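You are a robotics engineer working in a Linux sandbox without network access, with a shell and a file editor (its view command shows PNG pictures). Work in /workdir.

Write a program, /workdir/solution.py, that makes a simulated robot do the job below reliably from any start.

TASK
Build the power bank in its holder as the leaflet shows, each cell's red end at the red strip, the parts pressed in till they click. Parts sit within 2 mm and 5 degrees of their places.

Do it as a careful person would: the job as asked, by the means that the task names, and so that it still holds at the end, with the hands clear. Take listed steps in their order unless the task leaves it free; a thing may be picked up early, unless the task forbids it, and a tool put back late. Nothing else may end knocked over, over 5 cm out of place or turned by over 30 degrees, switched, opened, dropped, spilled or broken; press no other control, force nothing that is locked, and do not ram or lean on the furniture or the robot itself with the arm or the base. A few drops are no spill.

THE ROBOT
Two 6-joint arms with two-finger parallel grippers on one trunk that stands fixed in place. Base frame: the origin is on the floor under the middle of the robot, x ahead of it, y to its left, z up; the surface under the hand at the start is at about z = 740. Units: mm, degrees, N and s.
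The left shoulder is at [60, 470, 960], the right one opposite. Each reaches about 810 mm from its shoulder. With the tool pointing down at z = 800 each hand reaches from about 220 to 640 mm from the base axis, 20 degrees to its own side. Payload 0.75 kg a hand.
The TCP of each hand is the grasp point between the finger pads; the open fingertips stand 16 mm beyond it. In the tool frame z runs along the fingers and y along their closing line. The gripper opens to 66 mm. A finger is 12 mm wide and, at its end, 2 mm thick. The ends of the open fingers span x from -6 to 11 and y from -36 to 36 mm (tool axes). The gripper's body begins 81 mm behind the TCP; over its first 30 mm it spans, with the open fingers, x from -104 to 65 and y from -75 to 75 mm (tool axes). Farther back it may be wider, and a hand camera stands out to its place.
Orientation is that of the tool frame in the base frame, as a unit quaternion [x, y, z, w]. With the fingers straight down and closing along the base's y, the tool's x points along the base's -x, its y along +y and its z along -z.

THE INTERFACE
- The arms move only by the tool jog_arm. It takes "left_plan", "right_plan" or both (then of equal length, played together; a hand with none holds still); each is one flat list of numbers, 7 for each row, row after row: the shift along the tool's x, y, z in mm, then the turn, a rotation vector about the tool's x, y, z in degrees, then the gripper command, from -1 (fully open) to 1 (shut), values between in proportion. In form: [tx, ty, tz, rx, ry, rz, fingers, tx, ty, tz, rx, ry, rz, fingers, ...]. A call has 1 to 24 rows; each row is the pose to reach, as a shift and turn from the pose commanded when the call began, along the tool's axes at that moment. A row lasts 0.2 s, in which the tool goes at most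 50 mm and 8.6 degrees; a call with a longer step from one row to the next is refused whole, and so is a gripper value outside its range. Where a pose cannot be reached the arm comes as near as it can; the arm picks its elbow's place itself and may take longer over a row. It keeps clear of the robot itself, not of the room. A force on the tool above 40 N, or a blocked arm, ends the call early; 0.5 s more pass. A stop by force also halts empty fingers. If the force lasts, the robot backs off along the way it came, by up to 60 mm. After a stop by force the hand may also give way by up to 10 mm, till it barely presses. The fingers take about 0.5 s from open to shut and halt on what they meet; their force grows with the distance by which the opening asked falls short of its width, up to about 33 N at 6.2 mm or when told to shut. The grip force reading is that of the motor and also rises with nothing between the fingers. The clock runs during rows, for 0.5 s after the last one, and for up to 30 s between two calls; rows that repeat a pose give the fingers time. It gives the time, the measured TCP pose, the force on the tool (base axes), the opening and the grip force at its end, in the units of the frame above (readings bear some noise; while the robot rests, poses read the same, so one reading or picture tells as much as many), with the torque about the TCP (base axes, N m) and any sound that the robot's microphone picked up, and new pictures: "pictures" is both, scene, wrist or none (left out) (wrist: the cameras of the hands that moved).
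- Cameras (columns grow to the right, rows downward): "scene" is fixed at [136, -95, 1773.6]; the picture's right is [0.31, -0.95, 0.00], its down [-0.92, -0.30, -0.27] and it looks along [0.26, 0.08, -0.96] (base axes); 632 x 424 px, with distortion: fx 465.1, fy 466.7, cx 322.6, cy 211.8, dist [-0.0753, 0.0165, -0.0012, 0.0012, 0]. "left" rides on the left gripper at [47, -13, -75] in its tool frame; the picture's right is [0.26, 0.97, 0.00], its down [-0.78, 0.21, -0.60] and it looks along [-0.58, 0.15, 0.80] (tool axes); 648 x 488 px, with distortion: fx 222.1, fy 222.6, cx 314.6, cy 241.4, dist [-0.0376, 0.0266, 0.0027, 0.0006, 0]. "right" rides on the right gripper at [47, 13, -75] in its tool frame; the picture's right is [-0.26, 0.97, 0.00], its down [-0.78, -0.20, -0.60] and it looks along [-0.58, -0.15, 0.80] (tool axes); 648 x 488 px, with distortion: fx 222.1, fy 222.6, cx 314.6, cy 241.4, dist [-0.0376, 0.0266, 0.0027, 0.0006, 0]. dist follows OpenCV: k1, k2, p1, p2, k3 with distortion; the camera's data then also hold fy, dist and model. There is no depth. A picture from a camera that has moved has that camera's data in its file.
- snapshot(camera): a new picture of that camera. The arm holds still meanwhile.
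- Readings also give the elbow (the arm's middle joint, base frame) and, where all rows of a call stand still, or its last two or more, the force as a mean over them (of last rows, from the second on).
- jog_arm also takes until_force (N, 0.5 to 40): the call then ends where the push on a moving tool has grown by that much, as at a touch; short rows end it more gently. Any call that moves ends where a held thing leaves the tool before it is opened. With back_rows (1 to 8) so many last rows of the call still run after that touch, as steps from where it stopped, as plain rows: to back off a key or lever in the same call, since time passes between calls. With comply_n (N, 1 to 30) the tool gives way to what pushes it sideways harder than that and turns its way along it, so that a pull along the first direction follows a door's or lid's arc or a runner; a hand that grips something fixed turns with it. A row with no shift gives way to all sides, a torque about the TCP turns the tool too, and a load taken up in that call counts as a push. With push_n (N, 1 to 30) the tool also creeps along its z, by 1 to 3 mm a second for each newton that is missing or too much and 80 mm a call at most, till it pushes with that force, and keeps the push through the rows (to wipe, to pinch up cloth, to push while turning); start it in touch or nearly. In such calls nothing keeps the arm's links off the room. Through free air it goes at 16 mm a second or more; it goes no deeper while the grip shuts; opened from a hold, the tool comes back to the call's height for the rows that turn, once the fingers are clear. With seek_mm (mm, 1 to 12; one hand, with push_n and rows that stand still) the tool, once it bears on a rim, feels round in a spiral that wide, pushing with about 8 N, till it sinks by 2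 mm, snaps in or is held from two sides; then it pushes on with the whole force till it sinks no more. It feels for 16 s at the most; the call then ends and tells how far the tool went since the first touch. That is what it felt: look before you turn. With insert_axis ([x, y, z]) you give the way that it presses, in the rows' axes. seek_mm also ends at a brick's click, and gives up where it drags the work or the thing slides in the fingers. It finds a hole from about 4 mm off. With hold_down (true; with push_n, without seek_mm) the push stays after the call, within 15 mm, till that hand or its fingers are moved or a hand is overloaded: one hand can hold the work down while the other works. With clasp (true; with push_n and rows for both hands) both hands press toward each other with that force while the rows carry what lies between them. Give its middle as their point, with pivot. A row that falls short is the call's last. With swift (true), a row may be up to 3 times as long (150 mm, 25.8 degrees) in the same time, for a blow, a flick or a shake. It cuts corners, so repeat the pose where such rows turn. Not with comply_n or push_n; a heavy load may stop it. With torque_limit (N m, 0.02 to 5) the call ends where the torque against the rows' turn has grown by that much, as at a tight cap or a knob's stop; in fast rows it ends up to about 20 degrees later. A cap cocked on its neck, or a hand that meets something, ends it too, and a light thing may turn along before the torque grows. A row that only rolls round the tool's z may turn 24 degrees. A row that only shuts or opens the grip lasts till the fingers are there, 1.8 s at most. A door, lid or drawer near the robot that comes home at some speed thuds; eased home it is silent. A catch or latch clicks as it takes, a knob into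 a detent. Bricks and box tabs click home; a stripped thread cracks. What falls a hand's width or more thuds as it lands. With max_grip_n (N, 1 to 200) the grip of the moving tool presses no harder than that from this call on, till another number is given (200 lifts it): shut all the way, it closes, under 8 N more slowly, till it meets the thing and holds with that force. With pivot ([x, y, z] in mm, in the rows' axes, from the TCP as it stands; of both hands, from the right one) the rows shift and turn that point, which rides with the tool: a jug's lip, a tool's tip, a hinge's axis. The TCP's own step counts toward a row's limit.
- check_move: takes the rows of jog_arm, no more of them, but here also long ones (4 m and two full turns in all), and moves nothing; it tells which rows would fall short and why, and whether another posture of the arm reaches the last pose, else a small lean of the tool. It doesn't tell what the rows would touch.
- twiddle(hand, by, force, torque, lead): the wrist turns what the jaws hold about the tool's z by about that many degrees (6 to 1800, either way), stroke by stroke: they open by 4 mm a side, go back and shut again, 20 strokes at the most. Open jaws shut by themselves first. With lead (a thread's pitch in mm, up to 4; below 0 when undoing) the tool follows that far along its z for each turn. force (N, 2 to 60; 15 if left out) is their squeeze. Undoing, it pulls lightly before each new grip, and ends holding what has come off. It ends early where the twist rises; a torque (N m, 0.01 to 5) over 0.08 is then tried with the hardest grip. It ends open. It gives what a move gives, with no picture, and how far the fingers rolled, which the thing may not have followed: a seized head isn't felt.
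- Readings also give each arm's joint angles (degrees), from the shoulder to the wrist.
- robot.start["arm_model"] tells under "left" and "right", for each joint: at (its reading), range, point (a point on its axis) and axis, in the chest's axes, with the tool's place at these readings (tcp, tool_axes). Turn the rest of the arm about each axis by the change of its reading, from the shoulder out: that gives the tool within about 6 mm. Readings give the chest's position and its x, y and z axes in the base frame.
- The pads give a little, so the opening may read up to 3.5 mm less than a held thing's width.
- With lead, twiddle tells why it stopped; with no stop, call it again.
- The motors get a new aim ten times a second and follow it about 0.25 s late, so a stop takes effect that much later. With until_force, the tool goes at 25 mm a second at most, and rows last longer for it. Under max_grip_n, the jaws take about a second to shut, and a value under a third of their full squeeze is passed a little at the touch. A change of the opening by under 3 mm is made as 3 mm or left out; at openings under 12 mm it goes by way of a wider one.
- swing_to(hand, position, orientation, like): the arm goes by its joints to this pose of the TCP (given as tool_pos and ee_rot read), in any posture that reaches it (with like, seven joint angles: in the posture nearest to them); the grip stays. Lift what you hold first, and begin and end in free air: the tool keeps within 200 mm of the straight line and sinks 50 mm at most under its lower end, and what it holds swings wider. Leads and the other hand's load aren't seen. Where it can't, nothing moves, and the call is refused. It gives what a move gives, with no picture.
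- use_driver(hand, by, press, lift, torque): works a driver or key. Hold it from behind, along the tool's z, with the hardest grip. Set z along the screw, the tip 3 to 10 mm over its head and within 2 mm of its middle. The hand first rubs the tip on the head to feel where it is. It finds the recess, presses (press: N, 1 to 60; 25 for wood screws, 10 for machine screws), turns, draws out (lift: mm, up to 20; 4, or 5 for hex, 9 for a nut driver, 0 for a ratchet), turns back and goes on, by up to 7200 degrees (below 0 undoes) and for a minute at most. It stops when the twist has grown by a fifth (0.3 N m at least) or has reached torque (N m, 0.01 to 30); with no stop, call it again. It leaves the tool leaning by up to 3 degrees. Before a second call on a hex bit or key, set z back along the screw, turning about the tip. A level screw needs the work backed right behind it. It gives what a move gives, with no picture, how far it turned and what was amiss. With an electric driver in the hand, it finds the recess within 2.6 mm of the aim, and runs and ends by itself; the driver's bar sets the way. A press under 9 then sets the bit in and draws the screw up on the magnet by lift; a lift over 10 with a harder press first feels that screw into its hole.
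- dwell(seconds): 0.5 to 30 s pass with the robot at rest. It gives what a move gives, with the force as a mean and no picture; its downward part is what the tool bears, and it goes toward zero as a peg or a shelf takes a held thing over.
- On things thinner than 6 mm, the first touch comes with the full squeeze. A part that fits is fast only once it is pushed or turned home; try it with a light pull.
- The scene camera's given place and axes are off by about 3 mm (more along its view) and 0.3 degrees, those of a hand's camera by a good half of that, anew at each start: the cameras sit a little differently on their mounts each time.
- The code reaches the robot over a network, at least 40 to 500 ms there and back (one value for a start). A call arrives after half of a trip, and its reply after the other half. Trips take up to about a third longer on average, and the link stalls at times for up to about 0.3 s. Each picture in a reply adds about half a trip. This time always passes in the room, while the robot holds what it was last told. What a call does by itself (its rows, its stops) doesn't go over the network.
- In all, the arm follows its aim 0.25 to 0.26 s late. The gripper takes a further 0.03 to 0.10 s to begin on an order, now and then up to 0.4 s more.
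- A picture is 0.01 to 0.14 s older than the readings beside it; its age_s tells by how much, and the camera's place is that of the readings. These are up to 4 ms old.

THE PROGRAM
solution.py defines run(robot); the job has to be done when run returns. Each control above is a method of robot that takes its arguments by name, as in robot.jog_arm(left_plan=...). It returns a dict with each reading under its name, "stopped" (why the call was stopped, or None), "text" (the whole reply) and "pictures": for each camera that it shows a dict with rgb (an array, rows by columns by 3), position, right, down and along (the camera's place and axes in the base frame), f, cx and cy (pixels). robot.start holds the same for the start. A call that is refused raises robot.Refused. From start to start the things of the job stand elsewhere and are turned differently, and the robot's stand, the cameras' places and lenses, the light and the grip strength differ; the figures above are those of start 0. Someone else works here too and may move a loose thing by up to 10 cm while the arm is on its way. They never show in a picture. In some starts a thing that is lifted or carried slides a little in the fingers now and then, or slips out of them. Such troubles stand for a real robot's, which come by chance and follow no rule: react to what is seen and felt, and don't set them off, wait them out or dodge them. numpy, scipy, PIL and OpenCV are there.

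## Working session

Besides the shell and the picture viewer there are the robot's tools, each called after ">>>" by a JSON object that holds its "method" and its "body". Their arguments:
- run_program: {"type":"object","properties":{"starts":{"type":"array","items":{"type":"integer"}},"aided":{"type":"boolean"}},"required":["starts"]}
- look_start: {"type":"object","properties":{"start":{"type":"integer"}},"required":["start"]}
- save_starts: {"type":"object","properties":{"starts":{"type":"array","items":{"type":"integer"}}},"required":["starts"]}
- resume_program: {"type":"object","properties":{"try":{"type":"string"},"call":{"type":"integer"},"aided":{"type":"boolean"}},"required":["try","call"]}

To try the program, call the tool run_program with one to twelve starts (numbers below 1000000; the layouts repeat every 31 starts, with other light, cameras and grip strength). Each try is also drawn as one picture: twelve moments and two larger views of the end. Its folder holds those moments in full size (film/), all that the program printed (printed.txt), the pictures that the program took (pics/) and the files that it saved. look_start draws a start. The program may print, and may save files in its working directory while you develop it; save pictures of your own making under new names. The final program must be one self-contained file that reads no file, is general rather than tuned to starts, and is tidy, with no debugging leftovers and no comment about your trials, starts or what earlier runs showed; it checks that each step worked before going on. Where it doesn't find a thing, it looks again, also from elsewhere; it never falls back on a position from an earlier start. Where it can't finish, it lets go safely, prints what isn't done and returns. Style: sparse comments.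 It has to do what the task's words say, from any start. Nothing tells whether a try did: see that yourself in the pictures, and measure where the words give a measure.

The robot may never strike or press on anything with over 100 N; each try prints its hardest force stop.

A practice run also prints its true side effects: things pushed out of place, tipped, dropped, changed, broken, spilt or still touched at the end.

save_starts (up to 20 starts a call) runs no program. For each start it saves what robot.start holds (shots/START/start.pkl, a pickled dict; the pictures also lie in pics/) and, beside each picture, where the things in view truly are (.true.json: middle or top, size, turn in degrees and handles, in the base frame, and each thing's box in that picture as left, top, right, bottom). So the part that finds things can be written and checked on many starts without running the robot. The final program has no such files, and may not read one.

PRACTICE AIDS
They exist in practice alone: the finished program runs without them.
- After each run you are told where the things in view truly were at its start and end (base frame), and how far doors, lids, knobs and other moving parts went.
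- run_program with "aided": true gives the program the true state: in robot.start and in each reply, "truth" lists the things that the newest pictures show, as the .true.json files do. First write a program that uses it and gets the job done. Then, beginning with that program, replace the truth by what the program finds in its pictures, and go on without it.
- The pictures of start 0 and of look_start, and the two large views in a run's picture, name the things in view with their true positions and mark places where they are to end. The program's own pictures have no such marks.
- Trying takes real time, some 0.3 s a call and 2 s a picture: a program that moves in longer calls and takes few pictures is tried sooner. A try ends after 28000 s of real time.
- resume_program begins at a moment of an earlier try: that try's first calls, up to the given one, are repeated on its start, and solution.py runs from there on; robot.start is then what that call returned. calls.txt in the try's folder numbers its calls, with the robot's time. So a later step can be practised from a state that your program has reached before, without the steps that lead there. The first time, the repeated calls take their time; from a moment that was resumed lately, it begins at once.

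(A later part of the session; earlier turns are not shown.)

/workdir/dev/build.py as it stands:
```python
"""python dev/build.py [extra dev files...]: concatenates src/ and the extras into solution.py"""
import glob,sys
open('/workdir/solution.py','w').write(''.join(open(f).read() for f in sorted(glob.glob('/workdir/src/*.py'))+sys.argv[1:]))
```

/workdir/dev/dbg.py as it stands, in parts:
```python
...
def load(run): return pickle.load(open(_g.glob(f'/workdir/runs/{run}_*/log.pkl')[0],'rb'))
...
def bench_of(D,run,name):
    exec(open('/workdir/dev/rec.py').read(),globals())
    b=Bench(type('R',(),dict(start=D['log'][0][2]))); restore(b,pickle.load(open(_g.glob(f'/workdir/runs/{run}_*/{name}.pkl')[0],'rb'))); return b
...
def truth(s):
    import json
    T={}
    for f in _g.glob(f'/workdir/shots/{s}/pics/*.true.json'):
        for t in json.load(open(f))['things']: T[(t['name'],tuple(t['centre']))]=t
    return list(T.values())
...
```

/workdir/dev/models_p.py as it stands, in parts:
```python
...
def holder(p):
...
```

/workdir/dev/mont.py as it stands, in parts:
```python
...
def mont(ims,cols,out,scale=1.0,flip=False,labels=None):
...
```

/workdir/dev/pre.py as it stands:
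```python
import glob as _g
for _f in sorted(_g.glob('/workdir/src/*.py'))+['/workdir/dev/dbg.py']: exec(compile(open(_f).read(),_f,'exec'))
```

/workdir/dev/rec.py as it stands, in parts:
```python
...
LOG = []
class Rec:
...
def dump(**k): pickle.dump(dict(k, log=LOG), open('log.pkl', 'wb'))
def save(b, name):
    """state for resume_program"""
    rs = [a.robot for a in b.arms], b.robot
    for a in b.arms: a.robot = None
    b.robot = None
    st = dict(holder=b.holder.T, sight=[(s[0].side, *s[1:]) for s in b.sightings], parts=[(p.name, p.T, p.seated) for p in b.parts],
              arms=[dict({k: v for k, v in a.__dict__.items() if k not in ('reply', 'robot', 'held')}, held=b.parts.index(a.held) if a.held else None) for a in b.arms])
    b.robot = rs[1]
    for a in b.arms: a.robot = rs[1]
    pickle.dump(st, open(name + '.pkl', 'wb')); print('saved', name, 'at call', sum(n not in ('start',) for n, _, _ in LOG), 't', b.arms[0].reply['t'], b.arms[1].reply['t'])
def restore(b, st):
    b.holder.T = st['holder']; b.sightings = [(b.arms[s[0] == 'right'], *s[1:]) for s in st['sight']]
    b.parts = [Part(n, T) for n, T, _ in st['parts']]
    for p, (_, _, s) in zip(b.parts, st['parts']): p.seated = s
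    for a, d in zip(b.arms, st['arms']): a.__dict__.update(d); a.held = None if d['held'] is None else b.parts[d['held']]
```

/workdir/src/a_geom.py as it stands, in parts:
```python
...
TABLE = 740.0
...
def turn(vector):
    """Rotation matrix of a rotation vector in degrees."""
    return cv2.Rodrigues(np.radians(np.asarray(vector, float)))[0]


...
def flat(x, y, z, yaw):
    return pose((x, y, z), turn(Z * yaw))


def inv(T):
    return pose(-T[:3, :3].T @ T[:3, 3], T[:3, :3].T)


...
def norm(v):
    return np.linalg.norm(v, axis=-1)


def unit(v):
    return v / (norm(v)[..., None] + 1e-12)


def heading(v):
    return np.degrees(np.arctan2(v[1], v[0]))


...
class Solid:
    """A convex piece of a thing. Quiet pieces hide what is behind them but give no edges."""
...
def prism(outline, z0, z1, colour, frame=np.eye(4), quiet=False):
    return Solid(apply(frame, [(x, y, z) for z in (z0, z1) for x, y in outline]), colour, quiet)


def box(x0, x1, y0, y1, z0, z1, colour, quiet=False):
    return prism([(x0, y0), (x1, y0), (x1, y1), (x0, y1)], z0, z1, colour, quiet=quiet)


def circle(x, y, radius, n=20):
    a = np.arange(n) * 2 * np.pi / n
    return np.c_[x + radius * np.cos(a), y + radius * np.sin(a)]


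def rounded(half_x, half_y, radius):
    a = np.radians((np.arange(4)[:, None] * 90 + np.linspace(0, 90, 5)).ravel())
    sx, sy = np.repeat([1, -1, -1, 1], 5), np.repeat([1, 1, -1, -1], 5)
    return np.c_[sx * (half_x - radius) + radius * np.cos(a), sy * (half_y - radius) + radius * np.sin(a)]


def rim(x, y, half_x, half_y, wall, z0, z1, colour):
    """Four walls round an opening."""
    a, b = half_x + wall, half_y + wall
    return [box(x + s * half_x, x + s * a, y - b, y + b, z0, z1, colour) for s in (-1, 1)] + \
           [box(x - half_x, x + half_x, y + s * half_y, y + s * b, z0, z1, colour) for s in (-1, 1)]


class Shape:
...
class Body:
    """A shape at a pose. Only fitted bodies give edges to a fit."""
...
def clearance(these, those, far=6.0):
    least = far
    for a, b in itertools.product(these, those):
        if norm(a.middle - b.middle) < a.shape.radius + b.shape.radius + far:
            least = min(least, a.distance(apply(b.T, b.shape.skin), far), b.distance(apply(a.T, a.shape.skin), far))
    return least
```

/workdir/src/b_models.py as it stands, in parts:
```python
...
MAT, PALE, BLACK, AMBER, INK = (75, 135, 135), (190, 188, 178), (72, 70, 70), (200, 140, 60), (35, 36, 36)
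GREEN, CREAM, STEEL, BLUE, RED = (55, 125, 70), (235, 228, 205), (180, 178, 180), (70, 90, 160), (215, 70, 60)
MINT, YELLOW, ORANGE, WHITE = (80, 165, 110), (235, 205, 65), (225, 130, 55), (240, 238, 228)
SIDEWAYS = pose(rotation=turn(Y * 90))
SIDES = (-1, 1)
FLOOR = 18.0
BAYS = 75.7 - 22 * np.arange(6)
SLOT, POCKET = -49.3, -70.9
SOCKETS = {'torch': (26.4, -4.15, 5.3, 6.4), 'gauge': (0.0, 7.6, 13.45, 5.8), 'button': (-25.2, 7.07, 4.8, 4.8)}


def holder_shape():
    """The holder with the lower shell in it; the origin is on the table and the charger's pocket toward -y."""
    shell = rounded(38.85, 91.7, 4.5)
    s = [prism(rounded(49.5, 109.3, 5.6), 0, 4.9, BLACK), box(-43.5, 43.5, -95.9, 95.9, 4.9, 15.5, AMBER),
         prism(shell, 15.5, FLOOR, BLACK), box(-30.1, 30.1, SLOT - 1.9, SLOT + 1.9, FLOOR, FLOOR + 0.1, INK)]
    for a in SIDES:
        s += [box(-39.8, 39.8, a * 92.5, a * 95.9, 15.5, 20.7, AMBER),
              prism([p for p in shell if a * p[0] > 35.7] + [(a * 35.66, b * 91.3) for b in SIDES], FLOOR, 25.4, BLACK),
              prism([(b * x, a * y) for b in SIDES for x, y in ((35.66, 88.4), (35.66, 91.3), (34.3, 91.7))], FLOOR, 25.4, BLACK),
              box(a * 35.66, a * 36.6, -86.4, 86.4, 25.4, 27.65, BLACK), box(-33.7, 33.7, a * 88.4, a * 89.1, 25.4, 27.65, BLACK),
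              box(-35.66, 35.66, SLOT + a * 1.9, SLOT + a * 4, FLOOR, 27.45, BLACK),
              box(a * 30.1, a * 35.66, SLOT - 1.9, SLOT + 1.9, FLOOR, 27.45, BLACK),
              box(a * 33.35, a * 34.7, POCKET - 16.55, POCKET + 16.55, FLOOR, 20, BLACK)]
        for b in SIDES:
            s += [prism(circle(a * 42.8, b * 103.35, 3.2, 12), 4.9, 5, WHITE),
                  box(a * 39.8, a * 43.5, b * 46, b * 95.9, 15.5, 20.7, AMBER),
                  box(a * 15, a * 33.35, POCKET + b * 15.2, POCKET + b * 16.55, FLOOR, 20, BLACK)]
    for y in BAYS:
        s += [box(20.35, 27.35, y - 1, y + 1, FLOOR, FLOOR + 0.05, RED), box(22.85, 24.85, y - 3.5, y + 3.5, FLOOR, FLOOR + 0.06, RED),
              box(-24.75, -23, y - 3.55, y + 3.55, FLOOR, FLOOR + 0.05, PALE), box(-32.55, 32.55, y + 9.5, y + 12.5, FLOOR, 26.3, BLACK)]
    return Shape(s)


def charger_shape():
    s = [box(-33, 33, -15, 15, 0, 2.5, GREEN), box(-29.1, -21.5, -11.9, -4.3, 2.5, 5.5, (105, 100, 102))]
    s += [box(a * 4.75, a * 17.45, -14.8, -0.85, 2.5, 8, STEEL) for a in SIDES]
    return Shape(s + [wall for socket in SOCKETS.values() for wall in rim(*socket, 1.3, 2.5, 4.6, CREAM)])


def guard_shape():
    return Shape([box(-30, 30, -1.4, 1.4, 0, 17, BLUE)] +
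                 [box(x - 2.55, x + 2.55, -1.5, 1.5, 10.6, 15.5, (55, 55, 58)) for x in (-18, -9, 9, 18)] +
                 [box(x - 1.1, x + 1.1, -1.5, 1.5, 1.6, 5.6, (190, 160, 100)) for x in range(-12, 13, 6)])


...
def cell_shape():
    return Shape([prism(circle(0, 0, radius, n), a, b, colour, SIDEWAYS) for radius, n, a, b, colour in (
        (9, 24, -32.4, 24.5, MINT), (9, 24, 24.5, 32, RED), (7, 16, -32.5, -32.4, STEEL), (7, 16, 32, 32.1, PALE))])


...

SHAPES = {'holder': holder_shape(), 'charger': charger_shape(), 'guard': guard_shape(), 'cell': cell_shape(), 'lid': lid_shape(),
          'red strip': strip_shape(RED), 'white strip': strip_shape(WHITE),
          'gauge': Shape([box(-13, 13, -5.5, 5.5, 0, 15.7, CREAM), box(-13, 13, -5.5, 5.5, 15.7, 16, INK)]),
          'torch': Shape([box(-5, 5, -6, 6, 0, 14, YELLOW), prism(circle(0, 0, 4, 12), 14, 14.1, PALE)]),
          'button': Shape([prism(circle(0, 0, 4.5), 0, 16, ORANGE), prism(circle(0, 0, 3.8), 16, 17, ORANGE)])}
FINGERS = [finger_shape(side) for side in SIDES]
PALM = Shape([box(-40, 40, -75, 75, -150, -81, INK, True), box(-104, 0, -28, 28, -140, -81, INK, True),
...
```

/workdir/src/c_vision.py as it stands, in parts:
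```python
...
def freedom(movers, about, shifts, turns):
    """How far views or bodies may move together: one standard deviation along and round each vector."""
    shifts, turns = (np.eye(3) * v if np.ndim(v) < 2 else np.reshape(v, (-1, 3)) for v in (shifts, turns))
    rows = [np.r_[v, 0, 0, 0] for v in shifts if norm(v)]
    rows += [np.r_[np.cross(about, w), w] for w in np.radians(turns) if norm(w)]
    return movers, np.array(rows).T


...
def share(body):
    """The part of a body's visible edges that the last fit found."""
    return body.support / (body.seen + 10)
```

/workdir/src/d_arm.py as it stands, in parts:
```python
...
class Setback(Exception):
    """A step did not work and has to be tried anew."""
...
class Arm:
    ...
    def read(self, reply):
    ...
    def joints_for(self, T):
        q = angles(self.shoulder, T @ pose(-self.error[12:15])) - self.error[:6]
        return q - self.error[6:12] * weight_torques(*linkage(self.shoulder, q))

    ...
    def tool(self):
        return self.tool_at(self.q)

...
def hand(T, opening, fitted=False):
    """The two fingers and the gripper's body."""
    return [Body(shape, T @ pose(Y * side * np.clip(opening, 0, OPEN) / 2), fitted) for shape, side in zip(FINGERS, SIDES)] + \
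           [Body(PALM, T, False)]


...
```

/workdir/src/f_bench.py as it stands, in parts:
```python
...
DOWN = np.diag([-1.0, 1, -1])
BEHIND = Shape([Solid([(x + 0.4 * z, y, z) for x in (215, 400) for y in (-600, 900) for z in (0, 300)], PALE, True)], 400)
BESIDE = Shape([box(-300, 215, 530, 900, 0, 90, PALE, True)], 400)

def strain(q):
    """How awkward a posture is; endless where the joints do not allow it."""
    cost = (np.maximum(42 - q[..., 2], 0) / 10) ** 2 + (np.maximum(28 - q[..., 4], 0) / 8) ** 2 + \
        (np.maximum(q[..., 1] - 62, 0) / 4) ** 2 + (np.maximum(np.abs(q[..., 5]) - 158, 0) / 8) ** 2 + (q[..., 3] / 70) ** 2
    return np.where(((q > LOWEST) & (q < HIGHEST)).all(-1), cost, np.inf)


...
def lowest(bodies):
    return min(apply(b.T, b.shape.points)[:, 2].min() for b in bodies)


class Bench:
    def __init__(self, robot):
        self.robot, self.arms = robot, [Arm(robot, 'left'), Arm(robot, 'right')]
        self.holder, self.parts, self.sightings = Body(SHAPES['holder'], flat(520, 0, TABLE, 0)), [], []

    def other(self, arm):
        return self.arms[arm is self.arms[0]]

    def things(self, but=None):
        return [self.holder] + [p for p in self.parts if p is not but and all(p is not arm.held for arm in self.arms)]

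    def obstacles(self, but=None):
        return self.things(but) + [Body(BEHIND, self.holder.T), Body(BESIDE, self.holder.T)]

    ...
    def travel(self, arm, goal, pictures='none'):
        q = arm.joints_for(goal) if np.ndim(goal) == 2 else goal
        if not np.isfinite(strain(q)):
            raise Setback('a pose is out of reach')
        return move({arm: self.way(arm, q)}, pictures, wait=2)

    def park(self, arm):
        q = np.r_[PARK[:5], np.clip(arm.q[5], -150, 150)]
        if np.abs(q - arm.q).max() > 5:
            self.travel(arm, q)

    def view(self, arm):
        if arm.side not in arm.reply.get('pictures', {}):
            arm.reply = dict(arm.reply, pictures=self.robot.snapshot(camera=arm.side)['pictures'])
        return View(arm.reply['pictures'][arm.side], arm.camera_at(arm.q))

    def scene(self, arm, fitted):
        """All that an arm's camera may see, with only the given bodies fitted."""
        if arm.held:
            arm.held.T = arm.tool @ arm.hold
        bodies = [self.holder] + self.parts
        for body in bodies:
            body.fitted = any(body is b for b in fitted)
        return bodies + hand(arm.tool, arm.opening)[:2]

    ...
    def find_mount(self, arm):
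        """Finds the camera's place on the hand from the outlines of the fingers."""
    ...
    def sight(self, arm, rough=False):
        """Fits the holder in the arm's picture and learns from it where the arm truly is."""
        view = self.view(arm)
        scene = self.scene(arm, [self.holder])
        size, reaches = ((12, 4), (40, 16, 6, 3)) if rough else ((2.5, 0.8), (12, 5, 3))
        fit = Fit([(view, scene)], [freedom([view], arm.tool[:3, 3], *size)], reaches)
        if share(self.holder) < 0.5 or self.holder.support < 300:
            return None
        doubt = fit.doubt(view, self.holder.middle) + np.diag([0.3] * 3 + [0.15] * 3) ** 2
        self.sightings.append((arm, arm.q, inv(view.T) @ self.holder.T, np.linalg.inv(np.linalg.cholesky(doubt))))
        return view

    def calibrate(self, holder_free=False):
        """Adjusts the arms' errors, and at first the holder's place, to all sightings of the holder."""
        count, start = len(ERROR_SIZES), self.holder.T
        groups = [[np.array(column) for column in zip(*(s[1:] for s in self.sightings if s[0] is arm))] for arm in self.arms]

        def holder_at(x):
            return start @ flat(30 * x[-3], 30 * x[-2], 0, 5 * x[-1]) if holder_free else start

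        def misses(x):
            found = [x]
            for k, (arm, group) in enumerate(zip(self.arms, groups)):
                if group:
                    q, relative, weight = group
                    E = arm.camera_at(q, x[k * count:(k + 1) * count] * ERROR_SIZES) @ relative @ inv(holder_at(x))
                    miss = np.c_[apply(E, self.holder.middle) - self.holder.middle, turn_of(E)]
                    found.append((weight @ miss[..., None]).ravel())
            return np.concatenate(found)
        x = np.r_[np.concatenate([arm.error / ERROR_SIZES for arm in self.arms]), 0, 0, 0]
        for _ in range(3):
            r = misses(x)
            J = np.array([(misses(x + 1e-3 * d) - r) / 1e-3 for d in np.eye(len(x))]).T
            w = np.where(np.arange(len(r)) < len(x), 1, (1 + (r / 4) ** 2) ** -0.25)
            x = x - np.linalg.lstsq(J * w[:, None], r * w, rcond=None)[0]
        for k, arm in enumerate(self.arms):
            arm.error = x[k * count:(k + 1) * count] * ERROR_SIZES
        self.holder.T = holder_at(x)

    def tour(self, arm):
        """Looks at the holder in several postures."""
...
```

View /workdir/v/a.png

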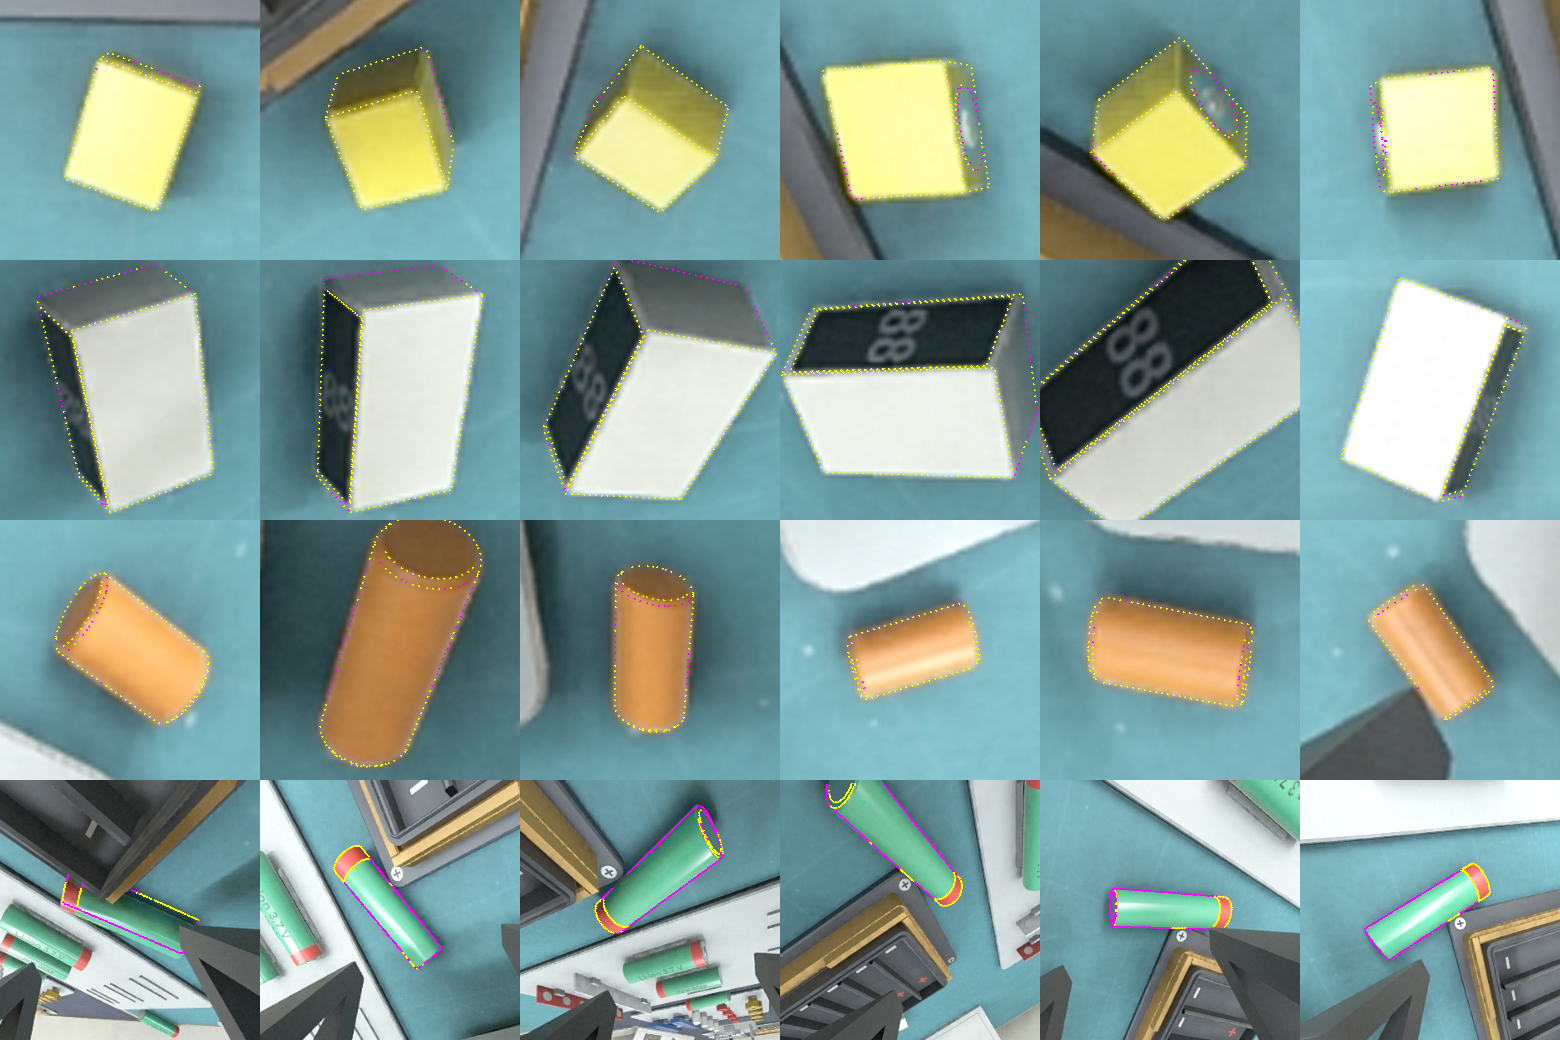

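```bash
cd /workdir && cat > /tmp/a4.py <<'E'
exec(open('/workdir/dev/pre.py').read())
L=[]
for s in range(31):
    for t in truth(s):
        if t['name']=='charge gauge' and t['foot_top_z'][1]>752: L.append(s); print(s,t)
        if t['name']=='parts board' and s<8: print(s,t)
ims=[]
for s in L[:3]:
    st=pickle.load(open(f'shots/{s}/start.pkl','rb'))
    ims+=[st['pictures'][k]['rgb'][::-1,::-1] for k in ('left','right')]
mont(ims,2,'v/a.png',1.15)
E
python /tmp/a4.py
```

```text
1 {'name': 'charge gauge', 'centre': [393.0, -233.0, 751.0], 'size': [11.0, 26.0, 16.0], 'yaw': -158.0, 'tilt': 90, 'foot_top_z': [746.0, 757.0], 'box': [-54, 80, -26, 105]}
1 {'name': 'parts board', 'centre': [511.0, 189.0, 746.0], 'size': [170.0, 300.0, 12.0], 'yaw': -88.0, 'tilt': 0, 'foot_top_z': [740.0, 752.0], 'box': [258, 144, 385, 296]}
2 {'name': 'parts board', 'centre': [359.0, 29.0, 756.0], 'size': [150.0, 60.0, 31.0], 'yaw': -93.0, 'tilt': 0, 'foot_top_z': [740.0, 771.0]}
3 {'name': 'parts board', 'centre': [375.0, -78.0, 756.0], 'size': [150.0, 60.0, 31.0], 'yaw': -96.0, 'tilt': 0, 'foot_top_z': [740.0, 771.0]}
4 {'name': 'parts board', 'centre': [446.0, -173.0, 747.0], 'size': [170.0, 200.0, 15.0], 'yaw': -88.0, 'tilt': 0, 'foot_top_z': [740.0, 755.0], 'box': [-80, -26, 73, 176]}
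5 {'name': 'charge gauge', 'centre': [357.0, -254.0, 751.0], 'size': [11.0, 26.0, 16.0], 'yaw': -84.0, 'tilt': 90, 'foot_top_z': [746.0, 757.0]}
5 {'name': 'parts board', 'centre': [455.0, 315.0, 746.0], 'size': [170.0, 300.0, 12.0], 'yaw': -89.0, 'tilt': 0, 'foot_top_z': [740.0, 752.0], 'box': [222, 40, 365, 261]}
7 {'name': 'charge gauge', 'centre': [505.0, -202.0, 751.0], 'size': [11.0, 26.0, 16.0], 'yaw': 168.0, 'tilt': 90, 'foot_top_z': [746.0, 757.0], 'box': [78, 165, 92, 170]}
7 {'name': 'parts board', 'centre': [445.0, -258.0, 747.0], 'size': [170.0, 200.0, 15.0], 'yaw': -108.0, 'tilt': 0, 'foot_top_z': [740.0, 755.0], 'box': [-74, -7, 108, 170]}
9 {'name': 'charge gauge', 'centre': [432.0, -317.0, 751.0], 'size': [11.0, 26.0, 16.0], 'yaw': -137.0, 'tilt': 90, 'foot_top_z': [746.0, 757.0], 'box': [-49, 113, -24, 141]}
12 {'name': 'charge gauge', 'centre': [396.0, -146.0, 751.0], 'size': [11.0, 26.0, 16.0], 'yaw': -179.0, 'tilt': 90, 'foot_top_z': [746.0, 757.0]}
13 {'name': 'charge gauge', 'centre': [526.0, -243.0, 751.0], 'size': [11.0, 26.0, 16.0], 'yaw': -131.0, 'tilt': 90, 'foot_top_z': [746.0, 757.0]}
18 {'name': 'charge gauge', 'centre': [572.0, -5.0, 748.0], 'size': [11.0, 26.0, 16.0], 'yaw': -29.0, 'tilt': 112, 'foot_top_z': [740.0, 756.0], 'box': [218, 243, 232, 255]}
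24 {'name': 'charge gauge', 'centre': [408.0, -209.0, 751.0], 'size': [11.0, 26.0, 16.0], 'yaw': 165.0, 'tilt': 81, 'foot_top_z': [740.0, 762.0], 'box': [-66, 25, -55, 38]}
27 {'name': 'charge gauge', 'centre': [389.0, -278.0, 751.0], 'size': [11.0, 26.0, 16.0], 'yaw': -168.0, 'tilt': 90, 'foot_top_z': [746.0, 757.0], 'box': [-56, 27, 5, 70]}
```

View /workdir/v/a.png

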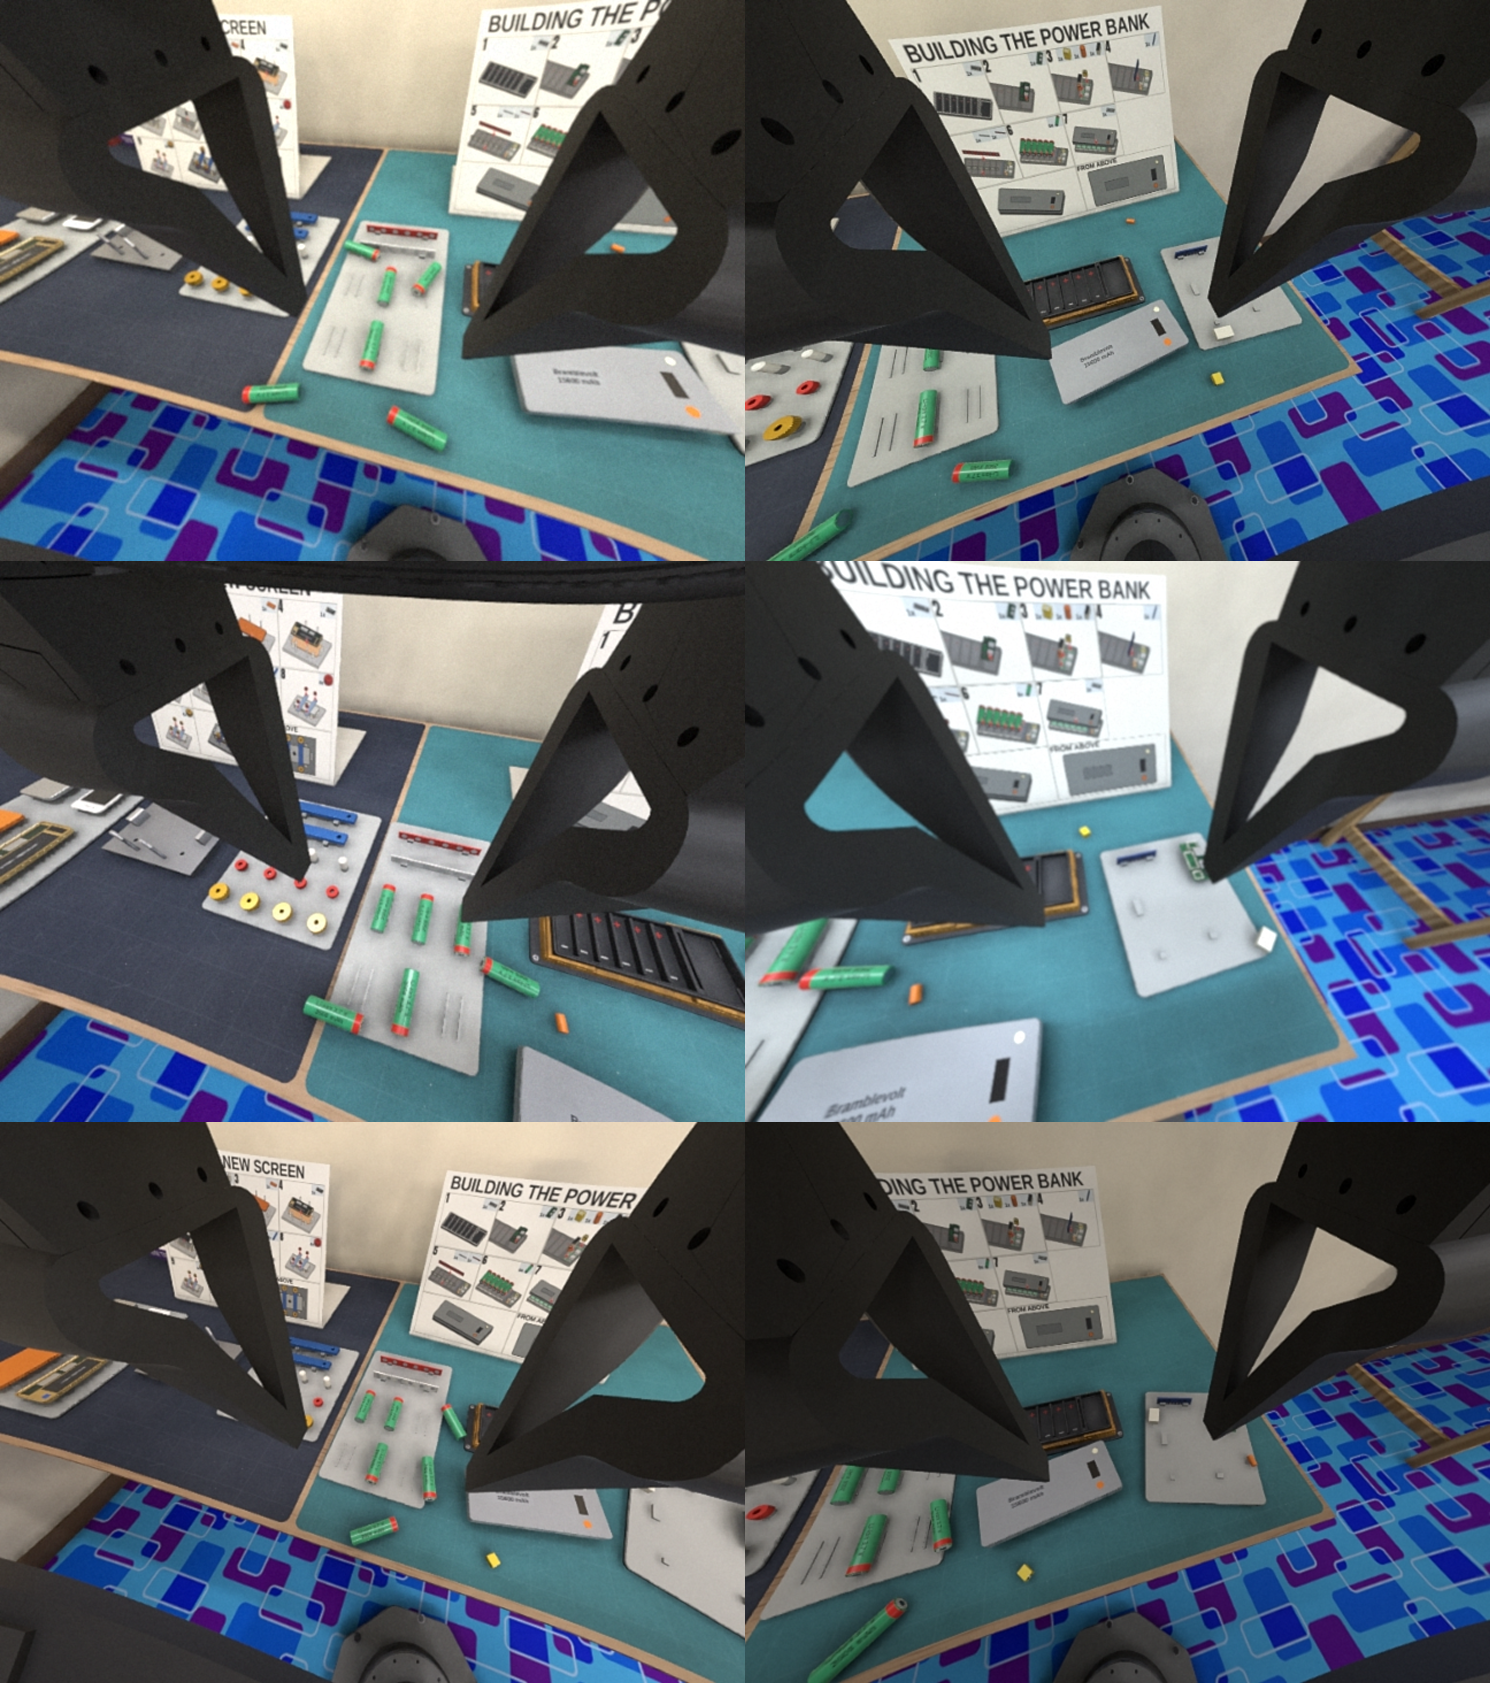

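```bash
cd /workdir && python - <<'E'
import re
s=open('src/b_models.py').read()
a=s.index('FLOOR = 18.0'); b=s.index('def guard_shape')
s=s[:a]+'''FLOOR = 18.0
BAYS = 75.7 - 22 * np.arange(6)
SLOT, POCKET = -49.05, -70.6
SOCKETS = {'torch': (26.0, -3.83, 5.3, 6.3), 'gauge': (0.0, 7.6, 13.3, 5.75), 'button': (-24.85, 7.09, 4.8, 4.8)}


def holder_shape():
    """The origin is on the table, and the charger's pocket lies toward -y."""
    s = [prism(rounded(49.5, 109.4, 5.6), 0, 4.9, BLACK), box(-43.5, 43.5, -96.1, 96.1, 4.9, 15.5, AMBER)]
    for a in SIDES:
        s.append(box(-40, 40, a * 92.8, a * 96.1, 15.5, 20.8, AMBER))
        for b in SIDES:
            s += [prism(circle(a * 42.8, b * 103.35, 3.2, 12), 4.9, 5, WHITE), box(a * 40, a * 43.5, b * 46, b * 96.1, 15.5, 20.8, AMBER)]
    return Shape(s)


def shell_shape():
    outline = rounded(38.8, 91.7, 4.5)
    s = [prism(outline, 15.5, FLOOR, BLACK), box(-30.3, 30.3, SLOT - 1.8, SLOT + 1.8, FLOOR, FLOOR + 0.1, INK)]
    for a in SIDES:
        s += [prism([p for p in outline if a * p[0] > 35.6] + [(a * 35.56, b * 91.3) for b in SIDES], FLOOR, 25.2, BLACK),
              prism([(b * x, a * y) for b in SIDES for x, y in ((35.56, 88.5), (35.56, 91.3), (34.3, 91.7))], FLOOR, 25.2, BLACK),
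              box(a * 35.56, a * 36.5, -86.4, 86.4, 25.2, 27.6, BLACK), box(-33.7, 33.7, a * 88.5, a * 89.2, 25.2, 27.6, BLACK),
              box(-35.56, 35.56, SLOT + a * 1.8, SLOT + a * 4.4, FLOOR, 26.2, BLACK),
              box(a * 30.3, a * 35.56, SLOT - 1.8, SLOT + 1.8, FLOOR, 26.2, BLACK),
              box(a * 33.2, a * 34.7, POCKET - 16.8, POCKET + 16.4, FLOOR, 19.9, BLACK)]
        s += [box(a * 15, a * 33.2, POCKET - 0.2 + b * 15.15, POCKET - 0.2 + b * 16.6, FLOOR, 19.9, BLACK) for b in SIDES]
    for y in BAYS:
        s += [box(20.35, 27.35, y - 1, y + 1, FLOOR, FLOOR + 0.05, RED), box(22.85, 24.85, y - 3.5, y + 3.5, FLOOR, FLOOR + 0.06, RED),
              box(-24.75, -23, y - 3.55, y + 3.55, FLOOR, FLOOR + 0.05, PALE), box(-32.6, 32.6, y + 9.5, y + 12.5, FLOOR, 26.2, BLACK)]
    return Shape(s)


def charger_shape():
    s = [box(-32.85, 32.85, -14.8, 14.8, 0, 2.5, GREEN), box(-28.65, -21.25, -11.55, -4.15, 2.5, 5.5, (105, 100, 102))]
    s += [box(a * 4.72, a * 17.07, -14.2, -0.68, 2.5, 7.7, STEEL) for a in SIDES]
    return Shape(s + [wall for socket in SOCKETS.values() for wall in rim(*socket, 1.22, 2.5, 4.2, CREAM)])


'''+s[b:]
s=s.replace("SHAPES = {'holder': holder_shape(), ","SHAPES = {'holder': holder_shape(), 'shell': shell_shape(), ")
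a=s.index("          'gauge': Shape"); b=s.index('FINGERS =')
s=s[:a]+'''          'gauge': Shape([box(-13, 13, -5.4, 5.4, 0, 16, CREAM), box(-12.2, 12.2, -4.9, 4.9, 16, 16.1, INK)]),
          'torch': Shape([box(-5, 5, -5.95, 5.95, 0, 13.75, YELLOW), prism(circle(0, 0, 4, 16), 13.75, 14, MIRROR)]),
          'button': Shape([Solid([(*c, z) for r, z in ((4, 0), (4.5, 0.5), (4.5, 16.5), (4, 17)) for c in circle(0, 0, r)], ORANGE)])}
'''+s[b:]
s=s.replace("MINT, YELLOW, ORANGE, WHITE = (80, 165, 110), (235, 205, 65), (225, 130, 55), (240, 238, 228)","MINT, YELLOW, ORANGE, WHITE, MIRROR = (80, 165, 110), (235, 205, 65), (225, 130, 55), (240, 238, 228), (110, 140, 140)")
s=s.replace("(9, 24, -32.4, 24.5, MINT), (9, 24, 24.5, 32, RED), (7, 16, -32.5, -32.4, STEEL), (7, 16, 32, 32.1, PALE))])","(9, 24, -32.4, 24.6, MINT), (9, 24, 24.6, 32, RED), (7.4, 16, -32.5, -32.4, MIRROR), (7, 16, 32, 32.1, PALE))])")
open('src/b_models.py','w').write(s)

s=open('src/f_bench.py').read()
s=s.replace("""        self.holder, self.parts, self.sightings = Body(SHAPES['holder'], flat(520, 0, TABLE, 0)), [], []
""","""        self.holder, self.shell = (Body(SHAPES[name], flat(520, 0, TABLE, 0)) for name in ('holder', 'shell'))
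        self.parts, self.sightings = [], []
""")
s=s.replace("return [self.holder] + [p for p","return [self.holder, self.shell] + [p for p")
s=s.replace("bodies = [self.holder] + self.parts","bodies = [self.holder, self.shell] + self.parts")
s=s.replace("scene = self.scene(arm, [self.holder])","scene = self.scene(arm, [self.holder, self.shell])")
s=s.replace("""[freedom([view], arm.tool[:3, 3], *size)], reaches)
        if share(self.holder) < 0.5 or self.holder.support < 300:""","""[freedom([view], arm.tool[:3, 3], *size), freedom([self.shell], self.shell.middle, (0.3, 0.3, 0), (0, 0, 0.2))], reaches)
        if share(self.holder) < 0.45 or self.holder.support + self.shell.support < 300:""")
s=s.replace("        self.holder.T = holder_at(x)\n","        self.holder.T, self.shell.T = holder_at(x), holder_at(x) @ inv(start) @ self.shell.T\n")
s=s.replace("""    def view(self, arm):""","""    def viewpoint(self, arm, target, distance, direction=-Z):
        \"\"\"A posture in which the camera sees a point clear of the fingers, looking about along a direction.\"\"\"
        R = turn(Z * heading(target - arm.shoulder)) @ STANCES
        rays = R @ arm.mount[:3, :3] @ unit(np.array([0, -0.4, 1]))
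        T = np.tile(np.eye(4), (len(R), 1, 1))
        T[:, :3, :3], T[:, :3, 3] = R, target - rays * distance - R @ arm.mount[:3, 3]
        q = arm.joints_for(T)
        cost = strain(q) + (norm(rays - unit(direction)) / 0.25) ** 2 + np.abs(q - arm.q).max(1) / 100
        for k in np.argsort(cost)[:40]:
            bodies = hand(T[k], arm.grip)
            if np.isfinite(cost[k]) and lowest(bodies) > TABLE + 22 and clearance(bodies, self.obstacles(), 11) > 10:
                return q[k]
        raise Setback('no posture gives a view')

    def view(self, arm):""")
s=s.replace("""BESIDE = """,'''STANCES = np.array([turn(Z * swing) @ turn(-Y * tilt) @ DOWN @ turn(Z * roll)
                    for swing in (0, -30, 30, -60, 60) for tilt in range(0, 55, 9) for roll in range(0, 360, 15)])
BESIDE = ''')
open('src/f_bench.py','w').write(s)
s=open('dev/rec.py').read()
s=s.replace("st = dict(holder=b.holder.T,","st = dict(holder=b.holder.T, shell=b.shell.T,").replace("b.holder.T = st['holder'];","b.holder.T = st['holder']; b.shell.T = st.get('shell', st['holder']);")
open('dev/rec.py','w').write(s)
E
cat > dev/e7.py <<'E'
def run(robot):
    robot = Rec(robot); b = Bench(robot); L, R = b.arms
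    tr = {t['name']: t for t in robot.start['truth']}
    H = tr['red contact strip']['centre']; b.holder.T = b.shell.T = flat(485 if H[0] < 610 else 535, round((H[1] - 250) / 50) * 50 + 15, TABLE, 0)
    V = []
    try:
        for A in (L, R): A.swing(A.aim); b.park(A)
        robot.snapshot(camera='scene'); V.append(('scene', len(LOG) - 1))
        for A in (L, R):
            b.park(b.other(A)); b.find_mount(A); b.tour(A)
            for dx, dy in ((80, 230), (-110, 230), (-140, 40), (110, 40)):
                b.travel(A, b.viewpoint(A, b.holder.T[:3, 3] + (dx, dy * A.sign, 0), 230), 'wrist'); V.append((A.side, len(LOG) - 1))
            print(A.side, A.error[:6], b.holder.T[:3, 3], len(b.sightings))
        b.park(R); robot.snapshot(camera='scene'); V.append(('scene', len(LOG) - 1))
        save(b, 'a')
    finally:
        dump(V=V)
E
python dev/build.py dev/rec.py dev/x.py dev/e7.py
```

```text
(no output)
```

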